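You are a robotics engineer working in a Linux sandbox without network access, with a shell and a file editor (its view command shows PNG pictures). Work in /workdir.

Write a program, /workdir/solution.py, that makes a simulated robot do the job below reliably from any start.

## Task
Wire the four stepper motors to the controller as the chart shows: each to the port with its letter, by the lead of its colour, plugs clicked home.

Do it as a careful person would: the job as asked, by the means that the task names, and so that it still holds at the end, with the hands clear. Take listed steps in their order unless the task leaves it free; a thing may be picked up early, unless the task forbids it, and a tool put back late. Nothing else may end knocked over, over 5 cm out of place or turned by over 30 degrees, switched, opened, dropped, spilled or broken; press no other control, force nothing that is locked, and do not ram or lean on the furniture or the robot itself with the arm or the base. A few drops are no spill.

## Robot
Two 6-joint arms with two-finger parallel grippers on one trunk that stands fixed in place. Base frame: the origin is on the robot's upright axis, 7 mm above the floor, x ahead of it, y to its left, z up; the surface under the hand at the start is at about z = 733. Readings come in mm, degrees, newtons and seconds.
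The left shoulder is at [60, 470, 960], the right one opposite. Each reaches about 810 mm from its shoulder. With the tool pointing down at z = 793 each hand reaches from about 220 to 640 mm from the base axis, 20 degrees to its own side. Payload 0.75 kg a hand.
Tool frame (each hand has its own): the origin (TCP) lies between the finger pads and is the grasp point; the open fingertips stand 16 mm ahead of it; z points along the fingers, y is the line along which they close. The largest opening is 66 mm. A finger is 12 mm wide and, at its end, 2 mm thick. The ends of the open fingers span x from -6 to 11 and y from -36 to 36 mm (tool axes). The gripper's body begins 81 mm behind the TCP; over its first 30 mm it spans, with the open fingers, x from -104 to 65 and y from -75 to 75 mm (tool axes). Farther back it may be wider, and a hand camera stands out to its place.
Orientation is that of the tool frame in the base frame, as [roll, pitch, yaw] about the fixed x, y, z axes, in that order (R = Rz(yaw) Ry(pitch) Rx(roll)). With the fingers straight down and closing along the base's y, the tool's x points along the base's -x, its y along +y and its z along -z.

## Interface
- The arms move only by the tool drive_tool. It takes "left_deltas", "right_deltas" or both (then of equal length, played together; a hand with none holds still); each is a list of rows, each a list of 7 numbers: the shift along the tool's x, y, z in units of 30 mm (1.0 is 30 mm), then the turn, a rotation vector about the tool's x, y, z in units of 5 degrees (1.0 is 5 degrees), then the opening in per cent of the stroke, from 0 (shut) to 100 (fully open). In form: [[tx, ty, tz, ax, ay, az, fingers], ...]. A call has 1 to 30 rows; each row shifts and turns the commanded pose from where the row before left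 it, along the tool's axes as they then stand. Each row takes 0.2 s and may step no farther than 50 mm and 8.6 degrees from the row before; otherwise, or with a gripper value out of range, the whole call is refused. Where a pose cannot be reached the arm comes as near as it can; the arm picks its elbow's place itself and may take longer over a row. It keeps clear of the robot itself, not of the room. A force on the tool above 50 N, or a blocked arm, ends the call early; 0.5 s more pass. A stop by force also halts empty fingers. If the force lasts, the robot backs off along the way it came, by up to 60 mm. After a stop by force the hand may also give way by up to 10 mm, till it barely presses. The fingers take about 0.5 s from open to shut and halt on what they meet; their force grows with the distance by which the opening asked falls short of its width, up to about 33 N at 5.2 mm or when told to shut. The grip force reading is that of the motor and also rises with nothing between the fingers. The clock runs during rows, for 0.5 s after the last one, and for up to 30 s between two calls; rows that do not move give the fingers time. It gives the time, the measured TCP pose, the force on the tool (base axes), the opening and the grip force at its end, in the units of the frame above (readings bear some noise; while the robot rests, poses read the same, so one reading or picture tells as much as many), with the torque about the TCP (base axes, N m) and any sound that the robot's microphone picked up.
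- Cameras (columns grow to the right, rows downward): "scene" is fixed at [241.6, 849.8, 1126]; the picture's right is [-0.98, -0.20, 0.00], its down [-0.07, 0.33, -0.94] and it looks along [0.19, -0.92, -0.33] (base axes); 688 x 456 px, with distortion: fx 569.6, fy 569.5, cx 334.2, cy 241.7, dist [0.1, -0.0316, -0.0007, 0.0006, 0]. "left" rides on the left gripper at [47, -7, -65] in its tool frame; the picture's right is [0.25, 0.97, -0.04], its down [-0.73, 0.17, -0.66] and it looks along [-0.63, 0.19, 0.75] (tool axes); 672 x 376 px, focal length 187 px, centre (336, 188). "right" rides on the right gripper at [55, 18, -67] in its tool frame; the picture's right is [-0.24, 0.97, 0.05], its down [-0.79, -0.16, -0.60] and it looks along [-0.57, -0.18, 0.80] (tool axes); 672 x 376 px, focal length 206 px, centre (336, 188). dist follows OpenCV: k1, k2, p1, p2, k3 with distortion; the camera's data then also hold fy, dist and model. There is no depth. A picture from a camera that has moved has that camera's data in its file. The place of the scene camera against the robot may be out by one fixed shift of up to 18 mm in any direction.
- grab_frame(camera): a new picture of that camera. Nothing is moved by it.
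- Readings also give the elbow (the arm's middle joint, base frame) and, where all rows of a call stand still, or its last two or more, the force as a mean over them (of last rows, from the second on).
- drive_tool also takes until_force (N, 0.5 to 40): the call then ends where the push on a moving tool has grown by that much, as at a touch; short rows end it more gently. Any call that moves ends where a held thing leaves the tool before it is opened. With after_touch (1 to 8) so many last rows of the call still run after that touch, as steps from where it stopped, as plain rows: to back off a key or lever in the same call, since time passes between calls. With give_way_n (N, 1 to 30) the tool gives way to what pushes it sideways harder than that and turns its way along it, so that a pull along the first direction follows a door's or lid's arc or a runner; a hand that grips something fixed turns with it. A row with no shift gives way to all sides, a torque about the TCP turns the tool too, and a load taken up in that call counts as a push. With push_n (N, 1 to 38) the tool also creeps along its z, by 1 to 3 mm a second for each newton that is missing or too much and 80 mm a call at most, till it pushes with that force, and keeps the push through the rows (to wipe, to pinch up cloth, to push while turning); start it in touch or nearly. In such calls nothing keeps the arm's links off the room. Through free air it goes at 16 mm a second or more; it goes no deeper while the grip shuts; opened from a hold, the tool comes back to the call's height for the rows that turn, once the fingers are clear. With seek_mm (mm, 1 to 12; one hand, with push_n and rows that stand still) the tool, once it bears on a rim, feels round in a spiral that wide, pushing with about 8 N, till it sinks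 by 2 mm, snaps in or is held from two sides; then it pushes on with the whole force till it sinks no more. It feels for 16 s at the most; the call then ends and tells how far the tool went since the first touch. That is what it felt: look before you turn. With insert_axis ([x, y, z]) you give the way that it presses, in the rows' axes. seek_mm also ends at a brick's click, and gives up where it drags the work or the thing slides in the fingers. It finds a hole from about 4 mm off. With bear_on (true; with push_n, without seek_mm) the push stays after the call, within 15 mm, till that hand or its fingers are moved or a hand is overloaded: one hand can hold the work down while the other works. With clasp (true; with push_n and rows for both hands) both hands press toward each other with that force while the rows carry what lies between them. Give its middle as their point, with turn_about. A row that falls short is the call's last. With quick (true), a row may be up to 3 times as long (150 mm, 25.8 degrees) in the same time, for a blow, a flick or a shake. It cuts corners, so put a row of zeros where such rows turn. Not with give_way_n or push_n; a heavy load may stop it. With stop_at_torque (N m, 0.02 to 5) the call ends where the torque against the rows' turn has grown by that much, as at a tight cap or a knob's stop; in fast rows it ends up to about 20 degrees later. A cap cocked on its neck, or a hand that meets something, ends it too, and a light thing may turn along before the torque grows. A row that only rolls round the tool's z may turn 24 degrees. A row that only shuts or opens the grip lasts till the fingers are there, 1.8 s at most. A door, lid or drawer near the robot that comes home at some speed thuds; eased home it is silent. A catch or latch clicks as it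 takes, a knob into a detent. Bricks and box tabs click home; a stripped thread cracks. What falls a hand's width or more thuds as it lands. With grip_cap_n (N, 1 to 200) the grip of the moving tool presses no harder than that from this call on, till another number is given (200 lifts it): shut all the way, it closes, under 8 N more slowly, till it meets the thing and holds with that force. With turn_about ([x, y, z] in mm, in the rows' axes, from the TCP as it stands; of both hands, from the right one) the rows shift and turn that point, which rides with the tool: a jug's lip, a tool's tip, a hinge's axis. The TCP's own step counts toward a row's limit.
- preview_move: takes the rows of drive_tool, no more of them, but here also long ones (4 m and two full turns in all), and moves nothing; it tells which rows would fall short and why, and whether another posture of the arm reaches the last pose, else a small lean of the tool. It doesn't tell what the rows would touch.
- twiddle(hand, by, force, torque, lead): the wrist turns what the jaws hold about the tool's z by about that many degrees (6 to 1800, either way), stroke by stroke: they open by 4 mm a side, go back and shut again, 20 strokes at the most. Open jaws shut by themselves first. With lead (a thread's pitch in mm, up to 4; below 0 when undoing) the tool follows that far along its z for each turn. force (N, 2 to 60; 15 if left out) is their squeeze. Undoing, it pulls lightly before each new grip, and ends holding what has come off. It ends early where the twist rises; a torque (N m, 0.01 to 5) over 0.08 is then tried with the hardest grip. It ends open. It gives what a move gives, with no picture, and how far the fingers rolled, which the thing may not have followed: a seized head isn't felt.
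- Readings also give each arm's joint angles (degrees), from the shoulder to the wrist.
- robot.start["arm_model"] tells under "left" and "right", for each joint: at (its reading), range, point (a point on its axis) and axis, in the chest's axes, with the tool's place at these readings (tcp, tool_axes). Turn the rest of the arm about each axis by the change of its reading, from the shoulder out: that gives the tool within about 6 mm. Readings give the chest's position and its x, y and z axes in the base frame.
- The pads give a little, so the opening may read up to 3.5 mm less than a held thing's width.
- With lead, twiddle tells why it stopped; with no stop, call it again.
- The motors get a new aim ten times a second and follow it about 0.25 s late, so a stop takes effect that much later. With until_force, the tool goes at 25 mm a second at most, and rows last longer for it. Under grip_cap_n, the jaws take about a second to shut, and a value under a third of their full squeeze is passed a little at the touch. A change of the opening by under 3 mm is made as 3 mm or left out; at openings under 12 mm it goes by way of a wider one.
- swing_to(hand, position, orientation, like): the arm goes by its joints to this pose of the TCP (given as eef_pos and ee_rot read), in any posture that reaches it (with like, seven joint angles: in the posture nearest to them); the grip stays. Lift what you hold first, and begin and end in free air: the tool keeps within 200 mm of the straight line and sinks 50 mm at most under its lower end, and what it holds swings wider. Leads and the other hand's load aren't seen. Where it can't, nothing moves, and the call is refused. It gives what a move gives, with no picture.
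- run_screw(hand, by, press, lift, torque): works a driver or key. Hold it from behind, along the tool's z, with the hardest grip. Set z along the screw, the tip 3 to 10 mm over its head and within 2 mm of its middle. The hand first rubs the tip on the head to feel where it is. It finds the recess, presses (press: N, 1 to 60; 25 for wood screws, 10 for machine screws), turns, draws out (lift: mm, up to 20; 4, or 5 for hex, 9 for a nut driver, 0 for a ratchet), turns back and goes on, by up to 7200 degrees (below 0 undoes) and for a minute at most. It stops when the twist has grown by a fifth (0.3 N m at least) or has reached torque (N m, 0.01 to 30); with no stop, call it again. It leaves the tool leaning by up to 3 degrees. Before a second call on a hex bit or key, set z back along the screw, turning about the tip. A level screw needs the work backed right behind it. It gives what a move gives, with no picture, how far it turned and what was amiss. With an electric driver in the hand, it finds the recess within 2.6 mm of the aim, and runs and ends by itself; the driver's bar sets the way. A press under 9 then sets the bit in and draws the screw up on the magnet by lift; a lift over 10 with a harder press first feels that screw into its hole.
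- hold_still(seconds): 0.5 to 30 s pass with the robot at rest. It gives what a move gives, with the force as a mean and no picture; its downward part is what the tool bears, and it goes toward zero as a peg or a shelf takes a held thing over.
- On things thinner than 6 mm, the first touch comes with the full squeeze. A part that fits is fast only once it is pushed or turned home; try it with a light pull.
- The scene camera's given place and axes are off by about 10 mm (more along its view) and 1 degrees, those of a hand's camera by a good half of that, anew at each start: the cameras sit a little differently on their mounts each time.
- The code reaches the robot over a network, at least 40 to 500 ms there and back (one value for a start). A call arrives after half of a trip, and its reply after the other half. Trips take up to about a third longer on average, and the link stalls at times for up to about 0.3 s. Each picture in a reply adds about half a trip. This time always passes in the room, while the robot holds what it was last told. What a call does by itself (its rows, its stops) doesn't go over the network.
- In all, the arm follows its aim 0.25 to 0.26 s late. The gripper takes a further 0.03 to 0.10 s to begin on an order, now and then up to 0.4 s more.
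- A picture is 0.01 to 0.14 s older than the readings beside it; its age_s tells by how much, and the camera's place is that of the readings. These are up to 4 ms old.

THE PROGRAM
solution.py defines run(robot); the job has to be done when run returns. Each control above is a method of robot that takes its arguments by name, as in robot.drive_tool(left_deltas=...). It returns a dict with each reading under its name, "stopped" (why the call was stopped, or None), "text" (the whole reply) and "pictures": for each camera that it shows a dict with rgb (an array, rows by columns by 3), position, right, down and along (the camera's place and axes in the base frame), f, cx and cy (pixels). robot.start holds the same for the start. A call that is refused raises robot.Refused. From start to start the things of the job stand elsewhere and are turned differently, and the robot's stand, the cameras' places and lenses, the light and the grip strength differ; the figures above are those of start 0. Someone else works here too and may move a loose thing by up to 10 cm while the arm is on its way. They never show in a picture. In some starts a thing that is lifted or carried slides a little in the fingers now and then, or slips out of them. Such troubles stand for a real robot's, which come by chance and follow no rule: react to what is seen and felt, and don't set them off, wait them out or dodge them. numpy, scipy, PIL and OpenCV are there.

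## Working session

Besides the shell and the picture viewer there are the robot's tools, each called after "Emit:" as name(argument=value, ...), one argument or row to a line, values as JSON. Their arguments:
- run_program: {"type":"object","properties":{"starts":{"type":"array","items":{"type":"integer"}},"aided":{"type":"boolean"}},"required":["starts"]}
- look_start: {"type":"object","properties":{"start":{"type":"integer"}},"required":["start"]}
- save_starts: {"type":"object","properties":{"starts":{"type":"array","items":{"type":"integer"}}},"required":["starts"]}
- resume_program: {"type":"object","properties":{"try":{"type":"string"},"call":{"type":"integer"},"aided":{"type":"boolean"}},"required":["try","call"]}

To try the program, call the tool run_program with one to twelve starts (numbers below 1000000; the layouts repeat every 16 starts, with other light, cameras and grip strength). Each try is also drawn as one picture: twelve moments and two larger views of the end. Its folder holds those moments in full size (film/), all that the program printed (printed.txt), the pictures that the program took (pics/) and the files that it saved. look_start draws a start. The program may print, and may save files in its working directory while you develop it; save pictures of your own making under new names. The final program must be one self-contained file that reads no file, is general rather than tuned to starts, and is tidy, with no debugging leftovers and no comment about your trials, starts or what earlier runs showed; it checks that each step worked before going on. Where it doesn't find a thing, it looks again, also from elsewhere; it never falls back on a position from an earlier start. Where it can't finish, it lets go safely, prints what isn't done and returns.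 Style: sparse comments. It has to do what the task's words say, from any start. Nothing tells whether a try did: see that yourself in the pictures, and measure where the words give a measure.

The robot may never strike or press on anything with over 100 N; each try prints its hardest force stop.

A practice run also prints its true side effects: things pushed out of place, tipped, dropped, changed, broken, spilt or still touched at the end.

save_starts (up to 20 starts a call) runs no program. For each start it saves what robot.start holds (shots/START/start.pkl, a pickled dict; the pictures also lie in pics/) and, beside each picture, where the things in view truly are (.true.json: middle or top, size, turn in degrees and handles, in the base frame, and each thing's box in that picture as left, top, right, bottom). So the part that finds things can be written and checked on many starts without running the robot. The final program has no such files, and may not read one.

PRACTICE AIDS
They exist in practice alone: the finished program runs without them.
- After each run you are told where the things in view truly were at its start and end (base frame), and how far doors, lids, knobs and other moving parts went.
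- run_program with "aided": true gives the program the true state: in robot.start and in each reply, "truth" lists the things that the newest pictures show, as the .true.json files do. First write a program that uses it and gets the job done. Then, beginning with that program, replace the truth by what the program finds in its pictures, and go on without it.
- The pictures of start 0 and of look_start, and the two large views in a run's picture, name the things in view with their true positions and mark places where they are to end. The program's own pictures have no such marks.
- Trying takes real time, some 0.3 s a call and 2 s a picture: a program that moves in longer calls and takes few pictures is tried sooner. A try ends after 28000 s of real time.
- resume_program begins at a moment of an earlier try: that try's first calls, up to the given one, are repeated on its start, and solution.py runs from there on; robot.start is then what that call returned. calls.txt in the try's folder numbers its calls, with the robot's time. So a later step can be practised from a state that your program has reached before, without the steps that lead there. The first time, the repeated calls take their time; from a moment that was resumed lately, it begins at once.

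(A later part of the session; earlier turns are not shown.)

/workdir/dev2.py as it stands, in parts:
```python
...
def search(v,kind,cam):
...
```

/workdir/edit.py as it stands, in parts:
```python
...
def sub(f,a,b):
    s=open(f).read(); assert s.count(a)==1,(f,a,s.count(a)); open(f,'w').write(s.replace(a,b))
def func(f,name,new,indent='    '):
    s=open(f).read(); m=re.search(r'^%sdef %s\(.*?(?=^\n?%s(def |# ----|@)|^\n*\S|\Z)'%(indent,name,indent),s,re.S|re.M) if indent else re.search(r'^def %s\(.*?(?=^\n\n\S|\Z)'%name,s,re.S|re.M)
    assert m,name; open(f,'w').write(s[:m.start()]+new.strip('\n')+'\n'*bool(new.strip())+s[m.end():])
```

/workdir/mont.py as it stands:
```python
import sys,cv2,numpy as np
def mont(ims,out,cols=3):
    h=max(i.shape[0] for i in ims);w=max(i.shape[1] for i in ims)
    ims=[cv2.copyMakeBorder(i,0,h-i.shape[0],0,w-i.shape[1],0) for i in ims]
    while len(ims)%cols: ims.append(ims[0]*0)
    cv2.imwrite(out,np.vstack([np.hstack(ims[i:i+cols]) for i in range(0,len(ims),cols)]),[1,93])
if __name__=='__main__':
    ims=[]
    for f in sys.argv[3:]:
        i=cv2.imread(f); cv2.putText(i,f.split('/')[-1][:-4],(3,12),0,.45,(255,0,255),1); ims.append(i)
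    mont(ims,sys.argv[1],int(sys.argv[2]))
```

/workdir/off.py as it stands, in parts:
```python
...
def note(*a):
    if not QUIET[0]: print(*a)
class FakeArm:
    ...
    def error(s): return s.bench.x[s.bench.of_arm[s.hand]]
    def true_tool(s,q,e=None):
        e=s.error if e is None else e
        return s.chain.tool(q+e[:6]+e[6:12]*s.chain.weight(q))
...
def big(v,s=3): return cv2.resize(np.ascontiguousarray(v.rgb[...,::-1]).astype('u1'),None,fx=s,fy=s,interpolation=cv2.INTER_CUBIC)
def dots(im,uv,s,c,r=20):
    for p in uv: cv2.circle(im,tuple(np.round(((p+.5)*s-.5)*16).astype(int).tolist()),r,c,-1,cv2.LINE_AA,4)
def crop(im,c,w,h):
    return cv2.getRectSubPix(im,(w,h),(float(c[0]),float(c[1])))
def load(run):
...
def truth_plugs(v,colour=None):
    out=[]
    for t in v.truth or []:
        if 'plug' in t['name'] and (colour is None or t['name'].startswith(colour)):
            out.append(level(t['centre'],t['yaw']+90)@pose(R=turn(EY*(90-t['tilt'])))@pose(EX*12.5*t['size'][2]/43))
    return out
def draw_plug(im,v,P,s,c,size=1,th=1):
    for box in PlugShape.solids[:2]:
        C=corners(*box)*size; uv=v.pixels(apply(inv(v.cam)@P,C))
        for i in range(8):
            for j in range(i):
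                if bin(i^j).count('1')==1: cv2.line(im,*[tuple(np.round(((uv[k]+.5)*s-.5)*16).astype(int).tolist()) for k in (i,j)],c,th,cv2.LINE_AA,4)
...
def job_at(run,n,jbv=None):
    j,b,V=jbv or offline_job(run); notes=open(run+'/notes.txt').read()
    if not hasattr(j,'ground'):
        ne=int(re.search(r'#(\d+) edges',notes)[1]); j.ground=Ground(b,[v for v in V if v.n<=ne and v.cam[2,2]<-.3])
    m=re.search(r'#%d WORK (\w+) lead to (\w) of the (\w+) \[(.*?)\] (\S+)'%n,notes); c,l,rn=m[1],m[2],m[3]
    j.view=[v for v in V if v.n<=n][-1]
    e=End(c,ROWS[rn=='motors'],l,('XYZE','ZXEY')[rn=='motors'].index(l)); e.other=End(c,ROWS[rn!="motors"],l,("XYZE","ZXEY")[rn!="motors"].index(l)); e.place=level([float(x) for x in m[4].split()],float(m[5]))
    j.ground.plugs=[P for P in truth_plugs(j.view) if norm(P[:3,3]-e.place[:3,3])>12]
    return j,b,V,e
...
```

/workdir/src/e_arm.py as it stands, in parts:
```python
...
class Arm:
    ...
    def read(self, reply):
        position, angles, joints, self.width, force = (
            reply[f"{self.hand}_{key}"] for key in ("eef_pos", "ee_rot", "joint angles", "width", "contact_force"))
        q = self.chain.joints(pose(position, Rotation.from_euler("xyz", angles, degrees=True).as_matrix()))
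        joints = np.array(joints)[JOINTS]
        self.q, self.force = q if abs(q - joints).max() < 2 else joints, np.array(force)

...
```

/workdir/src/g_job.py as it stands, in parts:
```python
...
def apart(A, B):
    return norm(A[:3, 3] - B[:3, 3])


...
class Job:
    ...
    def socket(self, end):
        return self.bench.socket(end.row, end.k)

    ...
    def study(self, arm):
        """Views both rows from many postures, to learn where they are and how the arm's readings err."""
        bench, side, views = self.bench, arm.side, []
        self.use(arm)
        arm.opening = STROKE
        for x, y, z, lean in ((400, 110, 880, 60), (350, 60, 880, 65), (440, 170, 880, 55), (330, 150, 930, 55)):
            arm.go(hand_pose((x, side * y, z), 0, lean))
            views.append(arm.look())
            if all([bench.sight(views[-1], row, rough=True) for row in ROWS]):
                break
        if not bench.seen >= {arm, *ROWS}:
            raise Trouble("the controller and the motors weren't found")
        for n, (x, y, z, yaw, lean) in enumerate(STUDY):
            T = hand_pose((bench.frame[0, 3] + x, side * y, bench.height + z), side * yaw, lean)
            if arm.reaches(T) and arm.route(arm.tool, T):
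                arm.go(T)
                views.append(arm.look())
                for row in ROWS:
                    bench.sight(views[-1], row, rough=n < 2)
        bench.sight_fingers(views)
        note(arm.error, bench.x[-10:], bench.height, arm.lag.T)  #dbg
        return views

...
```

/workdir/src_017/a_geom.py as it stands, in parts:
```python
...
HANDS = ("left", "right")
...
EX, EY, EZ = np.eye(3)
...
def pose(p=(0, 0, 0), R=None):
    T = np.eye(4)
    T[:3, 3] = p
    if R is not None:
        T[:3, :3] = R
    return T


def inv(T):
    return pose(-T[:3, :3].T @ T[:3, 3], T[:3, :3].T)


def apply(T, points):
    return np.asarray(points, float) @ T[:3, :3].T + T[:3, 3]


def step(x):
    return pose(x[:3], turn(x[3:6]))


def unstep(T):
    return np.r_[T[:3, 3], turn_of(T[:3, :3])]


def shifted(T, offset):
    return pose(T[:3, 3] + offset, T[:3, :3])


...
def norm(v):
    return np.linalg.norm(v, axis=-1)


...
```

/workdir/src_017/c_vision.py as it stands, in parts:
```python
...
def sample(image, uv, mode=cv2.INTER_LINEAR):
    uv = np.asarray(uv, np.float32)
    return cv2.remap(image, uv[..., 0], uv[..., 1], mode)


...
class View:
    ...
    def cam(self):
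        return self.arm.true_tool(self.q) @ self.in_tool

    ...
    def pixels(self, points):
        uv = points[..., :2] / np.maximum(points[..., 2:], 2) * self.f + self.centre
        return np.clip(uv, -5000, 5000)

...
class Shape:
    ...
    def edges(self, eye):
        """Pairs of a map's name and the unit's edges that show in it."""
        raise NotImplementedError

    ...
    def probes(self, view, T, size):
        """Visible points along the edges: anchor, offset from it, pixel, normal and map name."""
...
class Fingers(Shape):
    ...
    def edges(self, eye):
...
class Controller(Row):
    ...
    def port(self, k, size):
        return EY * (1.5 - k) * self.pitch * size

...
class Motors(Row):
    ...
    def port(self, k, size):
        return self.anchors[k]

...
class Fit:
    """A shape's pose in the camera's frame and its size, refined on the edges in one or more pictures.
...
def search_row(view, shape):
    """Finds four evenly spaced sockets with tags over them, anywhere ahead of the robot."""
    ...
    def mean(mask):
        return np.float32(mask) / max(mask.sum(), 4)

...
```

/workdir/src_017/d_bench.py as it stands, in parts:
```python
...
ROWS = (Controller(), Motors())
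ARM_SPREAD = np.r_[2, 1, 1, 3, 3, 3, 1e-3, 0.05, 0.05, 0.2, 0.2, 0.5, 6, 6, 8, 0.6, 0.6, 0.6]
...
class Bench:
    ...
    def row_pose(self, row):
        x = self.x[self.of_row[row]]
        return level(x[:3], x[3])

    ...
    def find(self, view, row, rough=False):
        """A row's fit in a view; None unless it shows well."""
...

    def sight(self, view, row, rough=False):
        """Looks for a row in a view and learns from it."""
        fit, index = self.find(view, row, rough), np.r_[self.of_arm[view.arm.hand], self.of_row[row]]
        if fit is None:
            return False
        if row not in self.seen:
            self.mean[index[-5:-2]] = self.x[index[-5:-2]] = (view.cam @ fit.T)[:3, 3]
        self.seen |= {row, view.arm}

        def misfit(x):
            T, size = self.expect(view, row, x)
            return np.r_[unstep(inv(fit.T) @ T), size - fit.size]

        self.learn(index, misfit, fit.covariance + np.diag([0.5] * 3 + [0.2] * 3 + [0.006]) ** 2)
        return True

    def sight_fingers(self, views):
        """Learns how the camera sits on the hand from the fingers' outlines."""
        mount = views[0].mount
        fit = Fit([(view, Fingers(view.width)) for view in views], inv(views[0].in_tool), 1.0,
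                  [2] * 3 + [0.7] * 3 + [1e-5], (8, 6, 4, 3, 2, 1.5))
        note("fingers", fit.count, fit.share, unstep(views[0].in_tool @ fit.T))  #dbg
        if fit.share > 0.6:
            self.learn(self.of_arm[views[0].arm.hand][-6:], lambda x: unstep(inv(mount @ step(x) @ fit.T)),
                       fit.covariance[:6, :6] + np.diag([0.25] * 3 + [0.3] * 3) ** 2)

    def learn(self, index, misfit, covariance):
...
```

```bash
cd /workdir && grep -E "#(366|365|364|342|263|674|150|149|148|126|302) " runs/020_start18/notes.txt | cut -c1-200; grep -A3 "fingers" runs/020_start18/notes.txt | cut -c1-330 | head -12; cat > t26.py << 'EOF'
from off import *
run=sys.argv[1]; b,V=load('runs/'+run); ims=[]; s=3
notes=open('runs/'+run+'/notes.txt').read()
for v,l in zip(V,b.log['views']):
    if v.n in map(int,sys.argv[2:]):
        b.x=l['x']; im=big(v,s); b.seen={v.arm,*ROWS}
        row=ROWS['motors' in re.search(r'#%d sight .*'%v.n,notes)[0]]
        for r in ROWS: r.taken={k for k in range(4) if any(apart(P,b.socket(r,k))<14 for P in truth_plugs(v)) and v.width>30}
        fit=b.find(v,row); c=v.centre*s
        if fit:
            for _,a,o,n,uv,w in fit.found:
                dots(im,v.pixels(apply(fit.T,a+fit.size*o)),s,(0,255,255)); dots(im,uv[w>0],s,(0,0,255),14)
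            print(v.n,fit.size,b.size,fit.bias)
        for col,g,sp,P,x in l.get('plugs',[]):
            draw_plug(im,v,P,s,(255,0,255),b.size); c=v.pixels(apply(inv(v.cam)@P,8*EX))*s
        im=crop(im,c,900,600); cv2.putText(im,str(v.n),(5,20),0,.7,(255,255,255),2); ims.append(im)
while len(ims)%2: ims.append(ims[0]*0)
cv2.imwrite('v/m.jpg',np.vstack([np.hstack(ims[i:i+2]) for i in range(0,len(ims),2)]),[1,88])
EOF
grep "held" runs/020_start18/notes.txt | sed -n 1,12p | cut -c1-100; python3 t26.py 020_start18 342 263 363 148
```

```text
 208.1 #126 sight left controller (60, 0.29, array([-0.93,  0.9 ,  0.63, -0.11,  1.24,  0.04]))
 208.1 #126   plug 33 0.97 1.0 [1.82 0.48 0.12 1.19 0.2  0.93]
 208.1 #126   plug 33 0.97 1.0 [6.79 0.47 0.15 1.16 0.24 0.94]
 208.1 #126 GAP red lead to X of the controller -1.82 True
 236.0 #148 sight right motors (87, 0.41, array([ 0.1 , -0.12,  0.81,  0.02, -0.9 , -0.31]))
 236.0 #148   plug 45 0.96 1.14 [ 0.44 -0.45 -0.55 -0.04  2.08 -0.13]
 236.0 #148   plug 45 0.96 1.14 [  0.07  -0.48   3.25  -0.03 -11.69  -0.11]
 236.0 #148   plug 45 0.96 1.14 [-0.09 -0.38 -4.54 -0.05 15.65 -0.17]
 236.0 #148   plug 29 0.67 1.09 [ 2.02 -0.23 -0.7  -0.06 25.95 -0.56]
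 236.0 #148   plug 34 0.69 1.0 [ -1.6   -0.54  -2.47  -0.03 -23.49  -0.21]
 236.0 #148   plug 18 0.38 0.74 [-1.25 -0.72 -1.62 -0.   -0.97  0.14]
 236.0 #148   plug 31 0.53 0.92 [ 1.52 -0.66  1.27 -0.01 -3.33  0.13]
 236.0 #148 held [ 0.44 -0.47 -0.88 -0.04  2.08 -0.13]
 237.1 #149   creep -7 [-7.07  0.63  0.83]
 237.9 #150   creep -5 [-4.   -0.74  0.9 ]
 366.6 #263 sight right motors (185, 0.79, array([ 1.75,  0.25, -0.09, -0.46, -0.59, -0.46]))
 366.6 #263   plug 35 0.92 1.0 [-0.55  0.19  0.08 -0.91  0.07  0.82]
 366.6 #263   plug 26 0.68 0.91 [ 0.06 -0.06  0.15 -0.94  0.14  0.17]
 366.6 #263 GAP red lead to X of the motors 0.55 True
 418.4 #302 sight left controller (52, 0.28, array([-0.09, -0.01, -2.18, -1.92,  3.  , -0.63]))
 418.4 #302   plug 33 0.94 1.0 [2.62 0.5  0.07 0.88 0.16 0.62]
 418.4 #302   plug 23 0.66 0.91 [3.06 0.56 0.14 0.82 0.16 1.02]
 418.4 #302 GAP yellow lead to Y of the controller -2.62 True
 466.8 #342 sight right motors (108, 0.5, array([ 1.04,  0.23,  1.4 , -0.02, -0.7 , -0.46]))
 466.8 #342   plug 38 1.0 1.0 [ 3.8   0.51  0.17 -1.27  0.08  0.96]
 466.8 #342   plug 24 0.63 0.88 [ 3.77  0.37  0.2  -0.85  0.09  0.77]
 466.8 #342 GAP yellow lead to Y of the motors -3.8 True
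 493.1 #364   creep -7 [-7.8  -0.15 -1.48]
 493.9 #365   creep -5 [-6.16 -0.8  -0.86]
 494.6 #366   creep -3 [-2.85  1.46  1.02]
 907.2 #674 sight right motors (98, 0.94, array([ 0.14,  0.15,  0.61, -0.16,  0.49, -0.31]))
 907.2 #674   plug 35 0.92 1.0 [ 0.15  0.28 -0.06  0.39 -0.1   0.07]
 907.2 #674   plug 25 0.66 0.9 [ 0.69  0.28 -0.04  0.42 -0.07  0.35]
 907.2 #674 GAP green lead to Z of the motors -0.15 True
  45.6 #20 fingers 296 0.57 [ 2.62 -1.   -0.27  1.78  6.25  0.21]
  45.6 #20 [ 0.04 -0.23 -0.34  3.88  1.09 -0.21  0.   -0.   -0.    0.02  0.   -0.   -0.5  -0.4  -3.69 -0.11  0.33  0.27] [ 537.33   76.51  780.07   -4.78    0.96  511.22 -204.99  783.4    -4.84    0.95] 753.24 [[-0.01 -0.49  0.04  0.1  -0.06 -0.28]
 [ 0.22  0.67  0.48  0.1   0.28  0.29]]
  47.5 #22 sight right motors (167, 0.99, array([ 0.69, -2.21,  0.54, -0.04, -0.01, -0.28]))
--
 100.2 #50 fingers 200 0.38 [ 6.2  -1.04 -7.85  3.29  7.   -1.44]
 100.2 #50 [  0.75   0.79  -0.28  -0.03  -2.56   0.67   0.    -0.01  -0.01  -0.2    0.02   0.    -3.59  -3.21 -17.44   0.38   0.33   0.23] [ 546.14   59.76  778.36   -6.28    0.95  514.63 -219.04  779.62   -6.3     0.95] 750.49 [[-0.02 -0.37  0.31 -0.47  0.02 -0.02]
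 [ 0.2   0.7   0.6   0.19  0.31  0.36]]
 101.7 #52 sight left controller (118, 1.0, array([-0.41,  0.46,  0.43, -0.02,  0.05,  0.19]))
 179.6 #105 held [ 0.12  2.7  -0.37 -0.01 -1.47  0.62]
 187.7 #110 held [ 0.92  0.3  -0.89  0.08 -1.93  0.75]
 229.0 #143 held [-1.34  1.27  4.11 -0.06  3.46  1.15]
 236.0 #148 held [ 0.44 -0.47 -0.88 -0.04  2.08 -0.13]
 306.9 #211 held [ 0.37  0.06 -0.19 -0.02  2.07 -0.33]
 386.9 #280 held [ 0.12  3.08  0.33  0.03 -1.29  0.59]
 394.0 #285 held [-0.43  0.24  0.17  0.08 -1.19  0.74]
 441.5 #321 held [-0.51  1.32  3.58 -0.04  3.1   0.7 ]
 447.6 #326 held [ 0.64 -0.37 -1.7  -0.06  1.35 -0.52]
 484.8 #358 held [-1.05  0.98  2.86 -0.02  3.47  0.87]
 492.0 #363 held [ 1.56  0.64 -2.52  0.01  1.2  -1.78]
 524.5 #384 held [-0.32 -0.62  0.51 -0.04 -1.5  -2.11]
263 0.9464671976940804 0.9517138777726231 0.317882058606202
```

View /workdir/v/m.jpg

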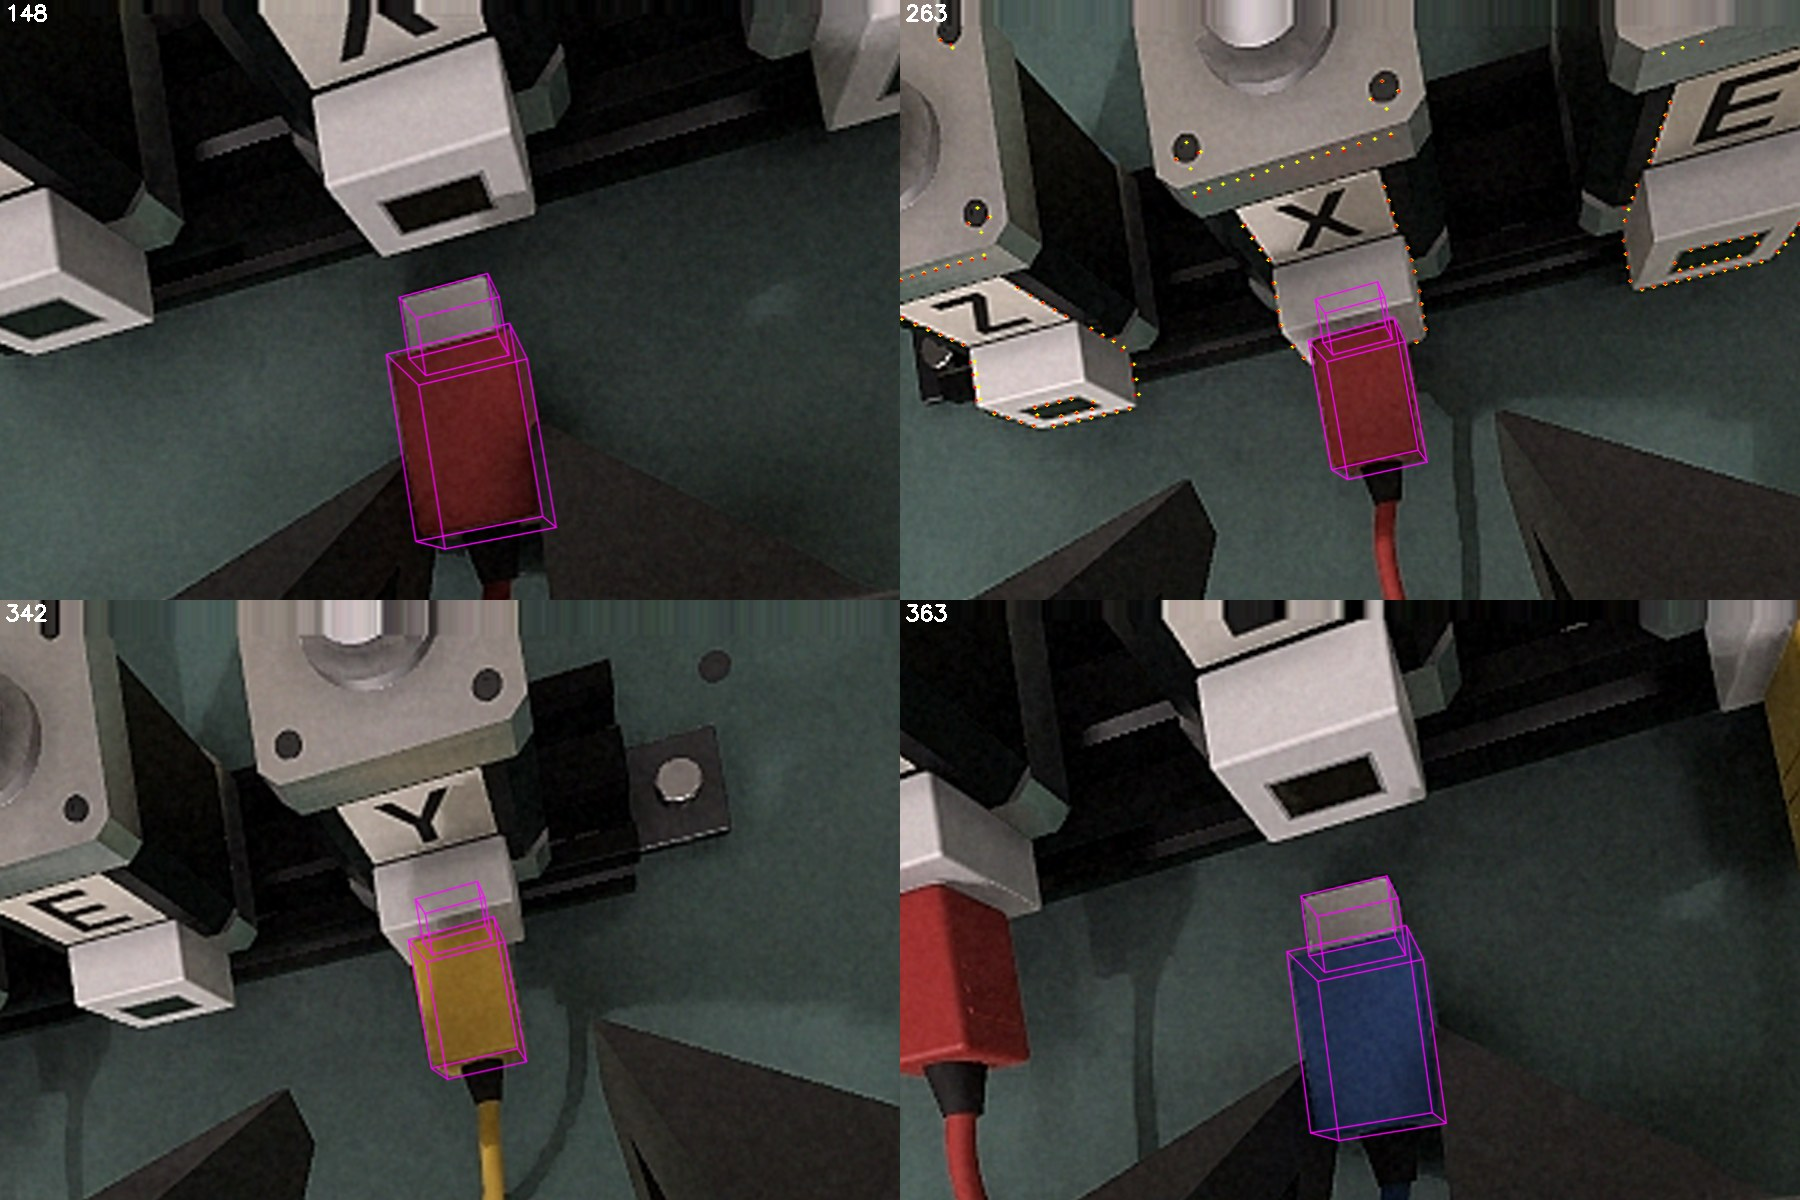

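```bash
cd /workdir && grep -H " fingers " runs/01[678]*/notes.txt runs/020*/notes.txt | cut -c6-120; cat > t27.py << 'EOF'
from off import *
ims=[]
for run in sys.argv[1:]:
  b,V=load('runs/'+run); notes=open('runs/'+run+'/notes.txt').read(); ns=[int(x) for x in re.findall(r'#(\d+) fingers',notes)]
  for h,n in zip(('right','left'),ns):
    W=[v for v in V if v.arm.hand==h and v.n<=n]; b.x=W[-1].x.copy()
    fit=Fit([(view, Fingers(view.width)) for view in W], inv(W[0].in_tool), 1.0,[2] * 3 + [0.7] * 3 + [1e-5], (8, 6, 4, 3, 2, 1.5))
    v=W[0]; rgb=v.rgb; v.rgb=np.clip(np.percentile([w.rgb for w in W],70,axis=0)*1.6,0,255); im=big(v,3); v.rgb=rgb
    for T,c in ((inv(W[0].in_tool),(0,255,255)),(fit.T,(255,0,255))):
        uv=Fingers(v.width).probes(v,T,1)[2]; dots(im,uv,3,c,28)
    ims.append(crop(im,uv.mean(0)*3-[0,40],1400,420))
cv2.imwrite('v/m.jpg',np.vstack(ims))
EOF
python3 t27.py 020_start18
```

```text
016_start0/notes.txt:  50.4 #20 fingers 500 0.98 [-0.2  -1.12  0.72 -0.13 -0.08 -0.5 ]
016_start0/notes.txt: 111.0 #50 fingers 447 0.86 [-0.73  1.34  0.73  0.15  0.15  0.4 ]
016_start2/notes.txt:  48.8 #20 fingers 469 0.9 [ 0.7  -0.51  0.45 -0.05 -0.04 -0.36]
016_start2/notes.txt: 107.7 #50 fingers 494 0.95 [-0.    0.49  0.14  0.08  0.06  0.1 ]
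017_start1/notes.txt:  46.6 #20 fingers 505 0.96 [ 0.69 -0.59  0.16 -0.11  0.04  0.25]
017_start1/notes.txt: 102.4 #50 fingers 469 0.92 [-0.49 -0.62  1.26 -0.1  -0.27  0.01]
017_start12/notes.txt:  46.1 #20 fingers 488 0.94 [ 1.   -0.88 -0.53 -0.21 -0.09 -0.85]
017_start12/notes.txt:  99.1 #49 fingers 481 0.93 [ 1.28  0.81  0.46  0.15 -0.25  0.94]
017_start3/notes.txt:  50.4 #20 fingers 488 0.94 [-0.29 -0.33 -0.61 -0.03  0.12 -0.05]
017_start3/notes.txt: 111.3 #50 fingers 436 0.85 [ 0.95  0.79  0.04 -0.01 -0.04  0.06]
017_start4/notes.txt:  49.8 #20 fingers 505 0.97 [ 0.92 -0.76  0.65 -0.15 -0.16 -0.27]
017_start4/notes.txt: 111.8 #50 fingers 463 0.85 [-0.12  0.16 -0.86 -0.03  0.27 -0.43]
018_start11/notes.txt:  57.7 #22 fingers 557 0.95 [ 0.77 -0.33 -0.05  0.1   0.09 -0.32]
018_start11/notes.txt: 125.4 #51 fingers 454 0.87 [-0.16  1.48  0.81  0.37  0.05 -0.07]
018_start5/notes.txt:  51.4 #20 fingers 497 0.97 [ 0.46 -0.76  0.3  -0.06  0.08 -0.26]
018_start5/notes.txt: 114.0 #50 fingers 494 0.92 [ 0.18  0.76 -0.44  0.21  0.22  0.62]
018_start6/notes.txt:  50.5 #20 fingers 474 0.91 [-1.28 -1.55  1.98 -0.23 -0.05 -0.57]
018_start6/notes.txt: 111.1 #50 fingers 480 0.94 [ 0.17  0.88 -2.24  0.14  0.41  1.05]
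018_start7/notes.txt:  47.7 #20 fingers 501 0.93 [ 0.48 -0.97 -1.1  -0.07  0.25 -0.32]
018_start7/notes.txt: 104.3 #49 fingers 468 0.91 [-0.34  1.08 -0.68  0.05  0.26  1.4 ]
018_start8/notes.txt:  49.7 #20 fingers 517 0.95 [ 0.43 -0.77  0.34 -0.17 -0.03 -0.38]
018_start8/notes.txt: 110.5 #50 fingers 481 0.93 [ 1.57  0.48  0.07 -0.3  -0.19 -0.56]
018_start9/notes.txt:  47.3 #20 fingers 481 0.94 [ 0.7  -0.65 -0.19 -0.05  0.1  -0.24]
018_start9/notes.txt: 103.4 #50 fingers 492 0.93 [ 0.25  0.74  0.32  0.09 -0.08  0.88]
020_start10/notes.txt:  53.5 #20 fingers 514 0.97 [ 0.51 -0.68 -0.37  0.02  0.32 -0.73]
020_start13/notes.txt:  47.1 #20 fingers 487 0.92 [ 0.31 -0.84  0.41 -0.12  0.01 -0.19]
020_start13/notes.txt: 102.9 #50 fingers 502 0.97 [-0.14  0.73  0.13  0.11  0.04  0.82]
020_start14/notes.txt:  50.4 #20 fingers 485 0.95 [ 0.18 -1.38  0.16 -0.12 -0.04 -0.83]
020_start14/notes.txt: 109.9 #50 fingers 481 0.94 [ 0.45  1.06 -0.36  0.19  0.01  0.06]
020_start15/notes.txt:  47.3 #20 fingers 468 0.9 [ 0.41 -0.57 -0.45 -0.17 -0.1  -0.14]
020_start15/notes.txt: 101.2 #49 fingers 510 0.94 [ 1.63  0.88 -0.72  0.14 -0.08  0.57]
020_start16/notes.txt:  49.2 #20 fingers 501 0.93 [-0.65 -1.23 -0.21 -0.23 -0.17 -0.23]
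020_start16/notes.txt: 107.8 #49 fingers 473 0.91 [ 0.38  1.08 -0.09  0.19  0.17  0.45]
020_start16/notes.txt:1004.6 #604 TROUBLE the fingers didn't get its plug alone
020_start16/notes.txt:1067.0 #643 TROUBLE the fingers didn't get its cord alone
020_start18/notes.txt:  45.6 #20 fingers 296 0.57 [ 2.62 -1.   -0.27  1.78  6.25  0.21]
020_start18/notes.txt: 100.2 #50 fingers 200 0.38 [ 6.2  -1.04 -7.85  3.29  7.   -1.44]
020_start22/notes.txt:  48.6 #20 fingers 441 0.93 [ 1.01 -0.59 -0.04 -0.04 -0.14 -0.1 ]
020_start22/notes.txt: 105.2 #49 fingers 508 0.93 [-0.71  1.45 -1.26  0.18  0.39  0.66]
020_start24/notes.txt:  53.5 #20 fingers 511 0.97 [-0.83 -0.43  0.98 -0.04 -0.07 -0.08]
020_start24/notes.txt: 119.3 #50 fingers 463 0.88 [ 0.59  0.69  0.53 -0.18  0.04  0.03]
```

View /workdir/v/m.jpg

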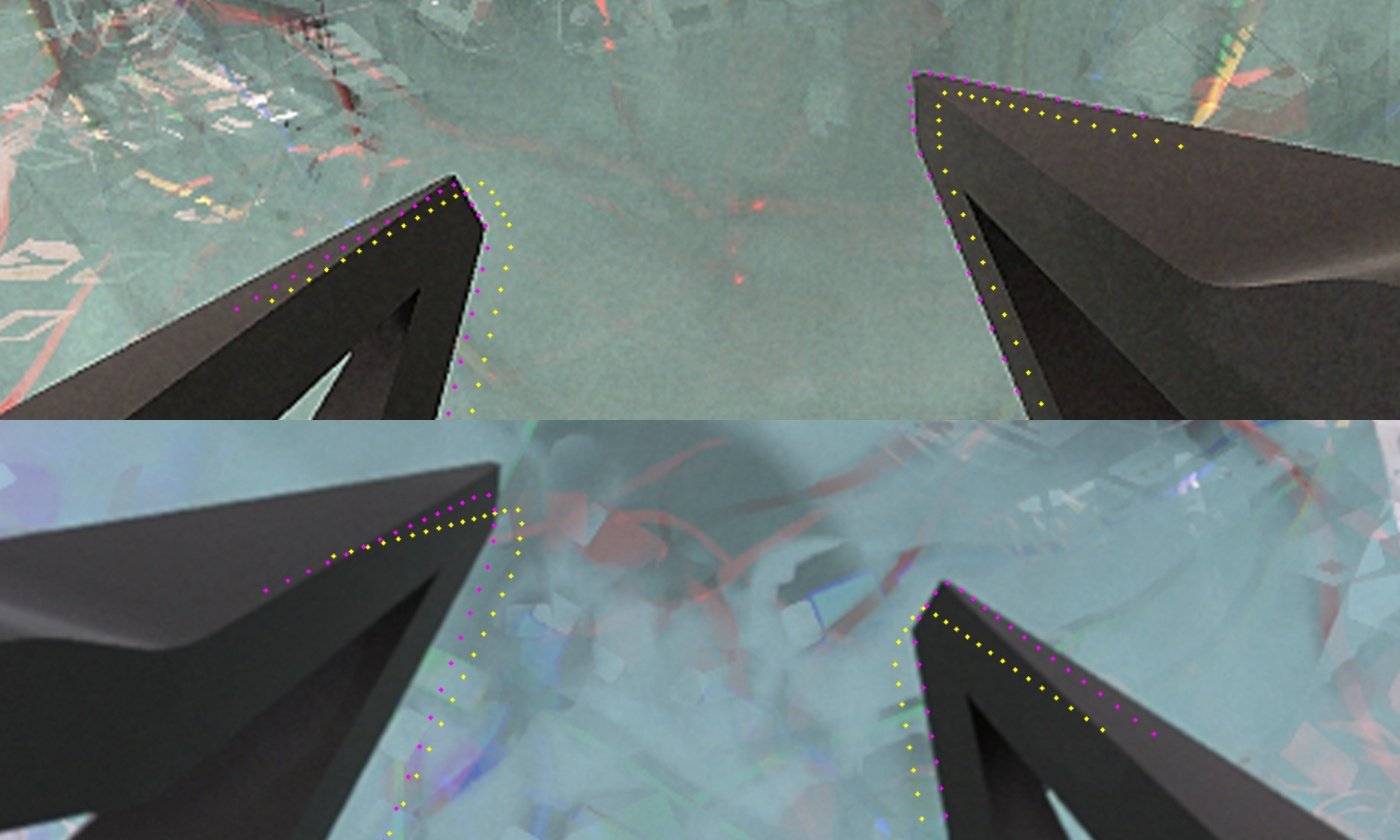

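```bash
cd /workdir && sed -n 1,48p runs/020_start18/notes.txt | grep sight | cut -c1-130; for r in runs/01[678]* runs/020*; do echo -n "$r "; grep -A1 " fingers [0-9]" $r/notes.txt | grep -v "fingers\|--" | sed 's/.*#[0-9]* //' | python3 -c "
import sys,re,numpy as np
np.set_printoptions(precision=1,suppress=True,linewidth=200)
for l in sys.stdin:
    a=[np.array(x.split(),float) for x in re.findall(r'\[([^\[\]]*)\]',l)]; print(a[0][12:],end=' ')
print(a[1][4],a[1][9])"; done
```

```text
  11.0 #4 sight right controller (121, 1.0, array([539.19, 101.69, 771.46,  -0.72,  -2.02,  -0.96]))
  11.0 #4 sight right motors (188, 1.0, array([ 516.51, -188.74,  774.37,   -0.12,    0.2 ,   -1.12]))
  14.1 #6 sight right controller (77, 0.55, array([-16.98,  -4.32,  15.04,  -2.6 ,  -7.62,  -0.78]))
  14.1 #6 sight right motors (56, 0.32, array([-9.02, -5.36, -3.1 , -1.36,  7.11,  0.52]))
  25.1 #9 sight right controller (0, 0.0, array([0., 0., 0., 0., 0., 0.]))
  25.1 #9 sight right motors (57, 0.42, array([  3.88, -18.87,  -4.18,  -2.94,  -1.76,  -1.03]))
  36.8 #12 sight right controller (38, 0.26, array([ 2.44, -0.93,  0.4 ,  0.47,  0.51, -0.9 ]))
  36.8 #12 sight right motors (40, 0.26, array([ 0.85, -1.46, -3.23, -0.27, -0.12,  0.86]))
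  40.2 #14 sight right controller (19, 0.73, array([ 1.1 ,  0.1 ,  0.36, -0.05, -0.02, -0.01]))
  40.2 #14 sight right motors (28, 0.24, array([ 2.61, -2.24, -4.07,  0.08,  0.29,  0.79]))
  42.1 #16 sight right controller (0, 0.0, array([0., 0., 0., 0., 0., 0.]))
  42.1 #16 sight right motors (36, 0.3, array([-0.17,  0.69, -0.84,  0.09,  0.01, -0.17]))
  44.0 #18 sight right controller (55, 0.35, array([-0.39,  0.23,  1.65,  0.34,  0.46, -1.09]))
  44.0 #18 sight right motors (30, 0.33, array([ 5.43, -3.14, -7.07, -0.24, -0.1 , -0.28]))
  45.6 #20 sight right controller (156, 1.0, array([-2.72, -0.16,  1.16,  0.42, -0.05, -0.12]))
  45.6 #20 sight right motors (207, 0.98, array([-0.88, -2.09, -0.1 ,  0.04,  0.11, -0.16]))
  47.5 #22 sight right motors (167, 0.99, array([ 0.69, -2.21,  0.54, -0.04, -0.01, -0.28]))
  65.3 #34 sight left controller (130, 1.0, array([ 35.66,  -3.3 , -12.67,   1.5 ,  -1.39,   1.29]))
  65.3 #34 sight left motors (152, 1.0, array([ 2.12,  2.86, -2.92, -0.1 ,  0.18,  0.11]))
  68.0 #36 sight left controller (130, 1.0, array([-2.12,  0.78, -0.73,  0.5 , -0.75, -0.7 ]))
  68.0 #36 sight left motors (91, 0.98, array([ 0.29, -8.41, -4.37, -0.42,  0.36, -0.64]))
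  78.8 #39 sight left controller (49, 1.0, array([12.9 , -0.48,  9.06, -1.28, -1.44,  1.28]))
  78.8 #39 sight left motors (0, 0.0, array([0., 0., 0., 0., 0., 0.]))
  91.0 #42 sight left controller (68, 0.52, array([ 2.95, -0.54, -8.53,  0.05, -0.75,  0.05]))
  91.0 #42 sight left motors (12, 0.29, array([ 2.86,  0.98, -0.2 , -0.1 ,  0.21, -0.18]))
  94.3 #44 sight left controller (22, 0.35, array([ 1.73, -1.01, -1.18,  0.49, -0.43, -0.35]))
  94.3 #44 sight left motors (0, 0.0, array([0., 0., 0., 0., 0., 0.]))
  96.4 #46 sight left controller (57, 0.88, array([-1.84, -3.82,  0.06, -0.21,  0.12, -0.09]))
  96.4 #46 sight left motors (0, 0.0, array([0., 0., 0., 0., 0., 0.]))
  98.3 #48 sight left controller (143, 1.0, array([ 0.44, -3.11,  0.04, -0.06,  0.05, -0.42]))
  98.3 #48 sight left motors (85, 0.97, array([-0.65, -0.31, -1.12, -0.2 ,  0.19, -0.31]))
 100.2 #50 sight left controller (148, 1.0, array([-0.26, -0.08,  0.2 , -0.15, -0.23,  0.02]))
 100.2 #50 sight left motors (96, 1.0, array([ 0.05, -0.84,  0.15, -0.31,  0.05, -0.13]))
 101.7 #52 sight left controller (118, 1.0, array([-0.41,  0.46,  0.43, -0.02,  0.05,  0.19]))
runs/016_start0 [-0.5  4.6 -5.3 -0.4 -0.4  0.3] [-9.7  0.2 -0.  -0.1  0.  -0.2] 0.98 0.98
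runs/016_start2 [ 7.5 -0.  -5.2 -0.7  0.6  0.7] [-1.5  0.6 -7.9 -0.3  0.3  0.1] 0.95 0.95
runs/017_start1 [-2.   1.1 -1.6 -0.2  0.1 -0.2] [-7.6 -1.2 -9.1 -0.5  0.1  0. ] 0.97 0.97
runs/017_start12 [ 0.1  2.2  0.1 -0.5 -0.1  0.6] [-1.7  1.2 -3.6 -0.5  0.1 -0.9] 0.99 0.99
runs/017_start3 [-3.1 -4.7  6.8  0.1 -0.1 -0.1] [-6.7  1.1  3.9 -0.1 -0.2 -0.1] 0.95 0.96
runs/017_start4 [ 3.2 -3.1 -9.1  0.4  0.1  0.4] [ 3.8  2.5 11.3  0.7 -0.3  0.1] 0.96 0.96
runs/018_start11 [-4.9 -1.9 -4.3  0.6 -0.1  0.3] [-1.7  1.4  4.9 -0.1 -0.4 -0.3] 0.98 0.98
runs/018_start5 [ 2.  -5.3  1.5 -0.4 -0.5  0. ] [-0.3  0.8  2.4  0.1  0.4 -0.3] 0.97 0.97
runs/018_start6 [-4.   0.6 -4.6 -0.2 -0.6  0.1] [-6.2 -1.  -1.5  0.1  0.2 -0.6] 0.94 0.94
runs/018_start7 [1.8 1.8 9.3 0.3 0.1 0.2] [ -3.6  -2.9 -10.8   0.5   0.8  -1. ] 0.94 0.94
runs/018_start8 [-3.2  4.6  9.  -0.7 -0.1  0.4] [ 2.5  2.5 -2.5  0.3 -0.3  0.2] 0.96 0.95
runs/018_start9 [ 1.6 -0.9 -1.9  0.4  0.   0.2] [-3.6  0.5 -5.9 -0.5  0.1 -0.5] 0.99 0.99
runs/020_start10 [-1.9  5.3 -5.3 -0.1 -0.3  0.4] 0.98 0.98
runs/020_start13 [-0.2  5.6 -1.9 -0.8  0.4  0.3] [ 2.2  4.2  3.9  0.3  0.2 -0.6] 0.95 0.95
runs/020_start14 [ 1.1 -1.6 -3.8  0.7 -0.8  0.1] [  0.9  -4.2 -10.3   0.1  -0.    0. ] 0.97 0.97
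runs/020_start15 [ 2.4  1.1 -3.5  0.2  0.   0.2] [ 0.5  3.4  0.9  0.1 -0.1 -0.6] 0.92 0.93
runs/020_start16 [ 3.6 -7.4 11.8  0.1 -0.3  0.1] [ 6.6 -2.9  6.9 -0.  -0.  -0.5] 0.98 0.98
runs/020_start18 [-0.5 -0.4 -3.7 -0.1  0.3  0.3] [ -3.6  -3.2 -17.4   0.4   0.3   0.2] 0.95 0.95
runs/020_start22 [  5.7  -1.8 -15.5  -0.3   0.2   0.1] [-7.6  0.1 -1.8 -0.1  0.1 -0.2] 0.95 0.94
runs/020_start24 [-0.6  0.8  9.4 -0.1 -0.   0.1] [ 0.8  3.8 -4.9 -0.2 -0.  -0.1] 0.96 0.96
```

```bash
cd /workdir && cat > p.py << 'EOF'
from edit import *
C='src/c_vision.py';B='src/d_bench.py';J='src/g_job.py'
func(C,'slide','''
def best_lying(image, outlines, normal):
    """The number of the outline, given as pixels, that lies best on an image's edges."""
    image = np.sqrt(cv2.GaussianBlur(image, (0, 0), 1.2))
    slopes = np.dstack([cv2.Sobel(image, -1, 1, 0), cv2.Sobel(image, -1, 0, 1)])
    return np.clip((sample(slopes, outlines) * normal).sum(2), -6, 6).sum(1).argmax()


def slide(view, shape, T, size, reach):
    """Turns and stretches the line of sight to a shape until its outline lies best on the picture's edges."""
    anchor, offset, uv, normal, names = shape.probes(view, T, size)
    if len(uv) < 20:
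        return T
    points, span = apply(T, anchor + size * offset), np.arange(-reach, reach + 0.1, 0.5)
    sight = (points / norm(points)[:, None]).mean(0)
    across = np.linalg.svd(sight[None])[2][1:]
    turns = Rotation.from_rotvec(list(itertools.product(span, span)) @ across, degrees=True).as_matrix()
    shifts = np.outer(np.linspace(-2, 2, 7) * reach, sight)
    outlines = [view.pixels(np.float32(points + shift) @ np.float32(turns).transpose(0, 2, 1)) for shift in shifts]
    i, j = divmod(best_lying(view[names[0]], np.concatenate(outlines), normal), len(turns))
    return pose(R=turns[j]) @ shifted(T, shifts[i])


def search_fingers(views):
    """Fits the tool's pose in the camera's frame to the fingers' outlines, which are alike in all these views."""
    view, shape = views[0], Fingers(views[0].width)
    T, span = inv(view.mount), np.arange(-22.5, 23, 1.5)
    _, points, _, normal, _ = shape.probes(view, T, 1)
    shifts = np.array(list(itertools.product(span, span, 1.3 * span)))
    image = np.mean([view["grey"] for view in views], 0)
    T = shifted(T, shifts[best_lying(image, view.pixels(apply(T, points) + shifts[:, None]), normal)])
    return Fit([(view, shape) for view in views], T, 1.0, [3] * 3 + [0.7] * 3 + [1e-5])
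''',indent='')
func(B,'find','''
    def find(self, view, row):
        """A row's fit in a view; None unless it shows well."""
        T, size, best = inv(view.cam) @ self.row_pose(row), self.x[self.of_row[row][4]], None
        if row not in self.seen or view.arm not in self.seen:
            fits = [search_row(view, row)]
        else:
            fits = (Fit([(view, row)], slide(view, row, T, size, reach), size, np.repeat([3, 0.7, 0.01], (3, 3, 1)) * (1 + reach / 3))
                    for reach in (0, 4, 10))
        for fit in fits:
            note("sight", view.arm.hand, row.name, fit and (fit.count, round(fit.share, 2), unstep(inv(T) @ fit.T)))  #dbg
            if fit and fit.count > 50 and fit.share > (best.share if best else 0.72):
                best = fit
                if fit.share > 0.87:
                    break
        return best
''')
sub(B,'def sight(self, view, row, rough=False):','def sight(self, view, row):')
sub(B,'self.find(view, row, rough)','self.find(view, row)')
func(B,'sight_fingers','''
    def sight_fingers(self, views):
        """Learns how the camera sits on the hand."""
        mount, fit = views[0].mount, search_fingers(views)
        note("fingers", fit.count, fit.share, unstep(views[0].in_tool @ fit.T), unstep(inv(mount @ fit.T)))  #dbg
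        if fit.share > 0.6:
            self.learn(self.of_arm[views[0].arm.hand][-6:], lambda x: unstep(inv(mount @ step(x) @ fit.T)),
                       fit.covariance[:6, :6] + np.diag([0.25] * 3 + [0.3] * 3) ** 2)
''')
EOF
python3 p.py; cat > t28.py << 'EOF'
from off import *
import off
pert=float(sys.argv[1]); rng=np.random.default_rng(int(sys.argv[2]))
for run in sys.argv[3:]:
    b,V=load(run); notes=open(run+'/notes.txt').read(); ns=[int(x) for x in re.findall(r'#(\d+) fingers \d',notes)]
    b.x=b.mean.copy(); out=[]; t=time.time()
    for r in ROWS: r.taken=set()
    for h in HANDS:
        dq=rng.normal(size=6)*ARM_SPREAD[:6]*pert*.8; dm=step(rng.normal(size=6)*ARM_SPREAD[-6:]*pert*.8)
        for v in V:
            if v.arm.hand==h: v.q=v.q+dq; v.mount=v.mount@dm
    for h,n in zip(('right','left'),ns):
        W=[v for v in V if v.arm.hand==h and v.n<=n]
        miss=[(v,r) for v in W for r in ROWS if not b.sight(v,r)]; c=[2*len(W)-len(miss)]
        k=len(b.terms); b.sight_fingers(W); k=len(b.terms)-k
        for _ in range(2):
            for v in W: v.maps.pop('clear',None)
            miss=[(v,r) for v,r in miss if not b.sight(v,r)]; c.append(2*len(W)-len(miss))
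        out.append((c,k,W[0].arm.error[[0,1,2,3,4,5,12,13,14]].round(1).tolist()))
    t=time.time()-t; E=[]
    for v in [v for v in V if v.n>60 and re.search(r'#%d sight'%v.n,notes) and v.width<20][:8]:
        row=ROWS['motors' in re.search(r'#%d sight .*'%v.n,notes)[0]]
        for r in ROWS: r.taken={k for k in range(4) if any(apart(P,b.socket(r,k))<14 for P in truth_plugs(v))}
        f=b.find(v,row); k=np.argmin([apart(b.socket(row,k),v.arm.true_tool(v.q)) for k in range(4)])
        E.append(round(float(norm(apply(v.cam@f.T,row.port(k,f.size))-b.socket(row,k)[:3,3])),1) if f else None)
    print(run[5:],round(t),*out,E)
EOF
(python3 t28.py 0 0 runs/020* > v/a.txt &  python3 t28.py 1 0 runs/020*  > v/b.txt; wait); cat v/a.txt v/b.txt
```

```text
020_start10 3 ([9, 10, 10], 1, [-0.0, -0.1, 0.5, -1.2, -0.8, -3.1, -1.9, 5.2, -5.5]) []
020_start13 5 ([13, 13, 13], 1, [0.0, 0.0, -0.4, 0.4, -1.3, -1.5, -0.2, 5.6, -1.9]) ([12, 12, 12], 1, [0.1, 0.1, 0.2, -0.4, -1.5, -3.3, 2.2, 4.2, 4.0]) [0.7, 0.3, 0.2, 0.6, 0.4, 0.3, 0.5, 0.7]
020_start14 4 ([13, 13, 13], 1, [-0.0, -0.3, -0.0, -0.0, -0.2, -1.9, 1.1, -1.6, -3.9]) ([12, 12, 12], 1, [-0.1, 0.2, 0.2, -0.7, 0.9, -2.3, 0.9, -4.2, -10.2]) [0.5, 0.2, 0.5, 0.3, 0.1, 0.6, 0.4, 0.1]
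020_start15 6 ([12, 13, 13], 1, [0.1, 0.4, -0.1, -4.5, 0.1, -0.2, 2.3, 0.9, -3.3]) ([12, 12, 12], 1, [-0.2, 0.2, 0.1, 0.7, -0.1, -1.4, 0.5, 3.3, 1.2]) [0.5, 0.8, 0.7, 0.5, 0.5, 0.4, 0.5, 0.4]
020_start16 6 ([13, 13, 13], 1, [-0.1, 0.0, -0.2, -1.2, -1.4, 1.6, 3.6, -7.5, 12.5]) ([13, 13, 13], 1, [0.2, 0.5, -0.4, -1.4, 0.5, -1.5, 6.6, -2.9, 7.0]) [0.3, 0.5, 0.5, 0.9, 0.3, 0.4, 0.2, 0.5]
020_start18 5 ([13, 13, 13], 1, [0.0, 0.0, -0.1, 3.5, 0.4, 0.6, 0.8, 1.0, 1.4]) ([10, 11, 11], 1, [0.5, 0.4, -0.2, -0.3, -2.2, 0.8, -3.3, -0.0, -10.6]) [2.3, 1.4, 1.4, 1.7, 2.1, 1.8, 1.7, 1.9]
020_start22 5 ([14, 14, 14], 1, [0.0, -0.0, 0.2, 1.7, -1.2, -1.8, 5.6, -1.7, -15.3]) ([11, 11, 11], 1, [0.4, 0.7, -0.0, -2.7, -0.2, -5.8, -7.6, 0.3, -1.8]) [0.7, 0.3, 0.6, 0.7, 0.9, 0.5, 0.4, 0.8]
020_start24 5 ([12, 12, 12], 1, [0.0, 0.2, -0.1, 1.1, -1.7, 1.3, -0.8, 0.8, 8.0]) ([13, 13, 13], 1, [-1.6, -0.4, 0.3, 3.2, 0.8, 1.3, 0.8, 3.8, -5.1]) [0.5, 0.6, 0.8, 0.7, 0.7, 0.8, 0.6, 1.6]
020_start10 2 ([10, 10, 10], 1, [0.0, 0.2, 1.4, 0.5, 0.5, -2.5, -3.8, 0.2, -4.5]) []
020_start13 12 ([0, 0, 0], 1, [0.0, 0.0, 0.0, 0.0, 0.0, 0.0, -6.3, 2.2, -0.3]) ([12, 12, 12], 1, [-0.0, 0.3, 0.5, 1.8, -0.4, -4.0, 6.8, 5.2, 5.2]) [0.5, 0.6, None, 0.5, 0.4, None, None, None]
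020_start14 5 ([13, 13, 13], 1, [0.0, 0.5, -1.3, 1.2, -1.0, -1.3, -6.5, -7.8, -8.3]) ([12, 12, 12], 1, [-3.0, -0.9, -0.1, 2.2, 0.9, -3.8, 7.0, -6.1, -13.0]) [0.5, 0.2, 0.5, 0.3, 0.2, 0.7, 0.3, 0.1]
020_start15 14 ([0, 0, 0], 1, [0.0, 0.0, 0.0, 0.0, 0.0, 0.0, 4.0, -6.6, -0.9]) ([5, 7, 7], 1, [-0.0, 0.6, -1.4, 3.9, 1.3, -3.7, 0.1, -6.3, -0.4]) [0.5, None, 0.4, None, 1.1, None, None, None]
020_start16 6 ([13, 13, 13], 1, [0.1, -0.2, 0.2, -1.5, -1.3, 1.1, 0.2, -3.8, 3.8]) ([13, 13, 13], 1, [-0.1, 1.0, 0.7, 1.9, -0.7, -3.8, 7.5, 2.1, 1.5]) [0.3, 0.5, 0.4, 0.8, 0.4, 0.4, 0.2, 0.4]
020_start18 5 ([13, 13, 13], 1, [0.0, -0.9, -0.1, 0.8, -3.0, -3.4, 15.4, -4.3, 0.4]) ([9, 11, 11], 1, [-0.7, 0.1, -0.4, 3.1, -1.9, 2.8, 3.7, -1.1, -5.8]) [2.0, 1.3, 1.2, 1.4, 1.5, 1.4, 1.2, 1.5]
020_start22 5 ([13, 14, 14], 1, [0.0, 0.0, 1.1, 7.4, -2.5, -0.9, 8.2, -0.5, -26.8]) ([11, 11, 11], 1, [-0.1, 1.1, 1.3, -2.4, 1.7, -8.5, -6.3, -0.2, 3.5]) [0.6, 0.1, 0.6, 0.5, 0.7, 0.6, 0.5, 0.8]
020_start24 4 ([12, 12, 12], 1, [0.0, 0.8, -0.5, 1.5, -0.7, 0.1, 1.6, -6.0, 6.4]) ([13, 13, 13], 1, [-4.3, -1.2, -0.4, 3.1, -1.4, 0.6, -2.0, 4.6, 4.3]) [0.5, 0.6, 0.7, 0.8, 0.7, 0.7, 0.5, 1.4]
```

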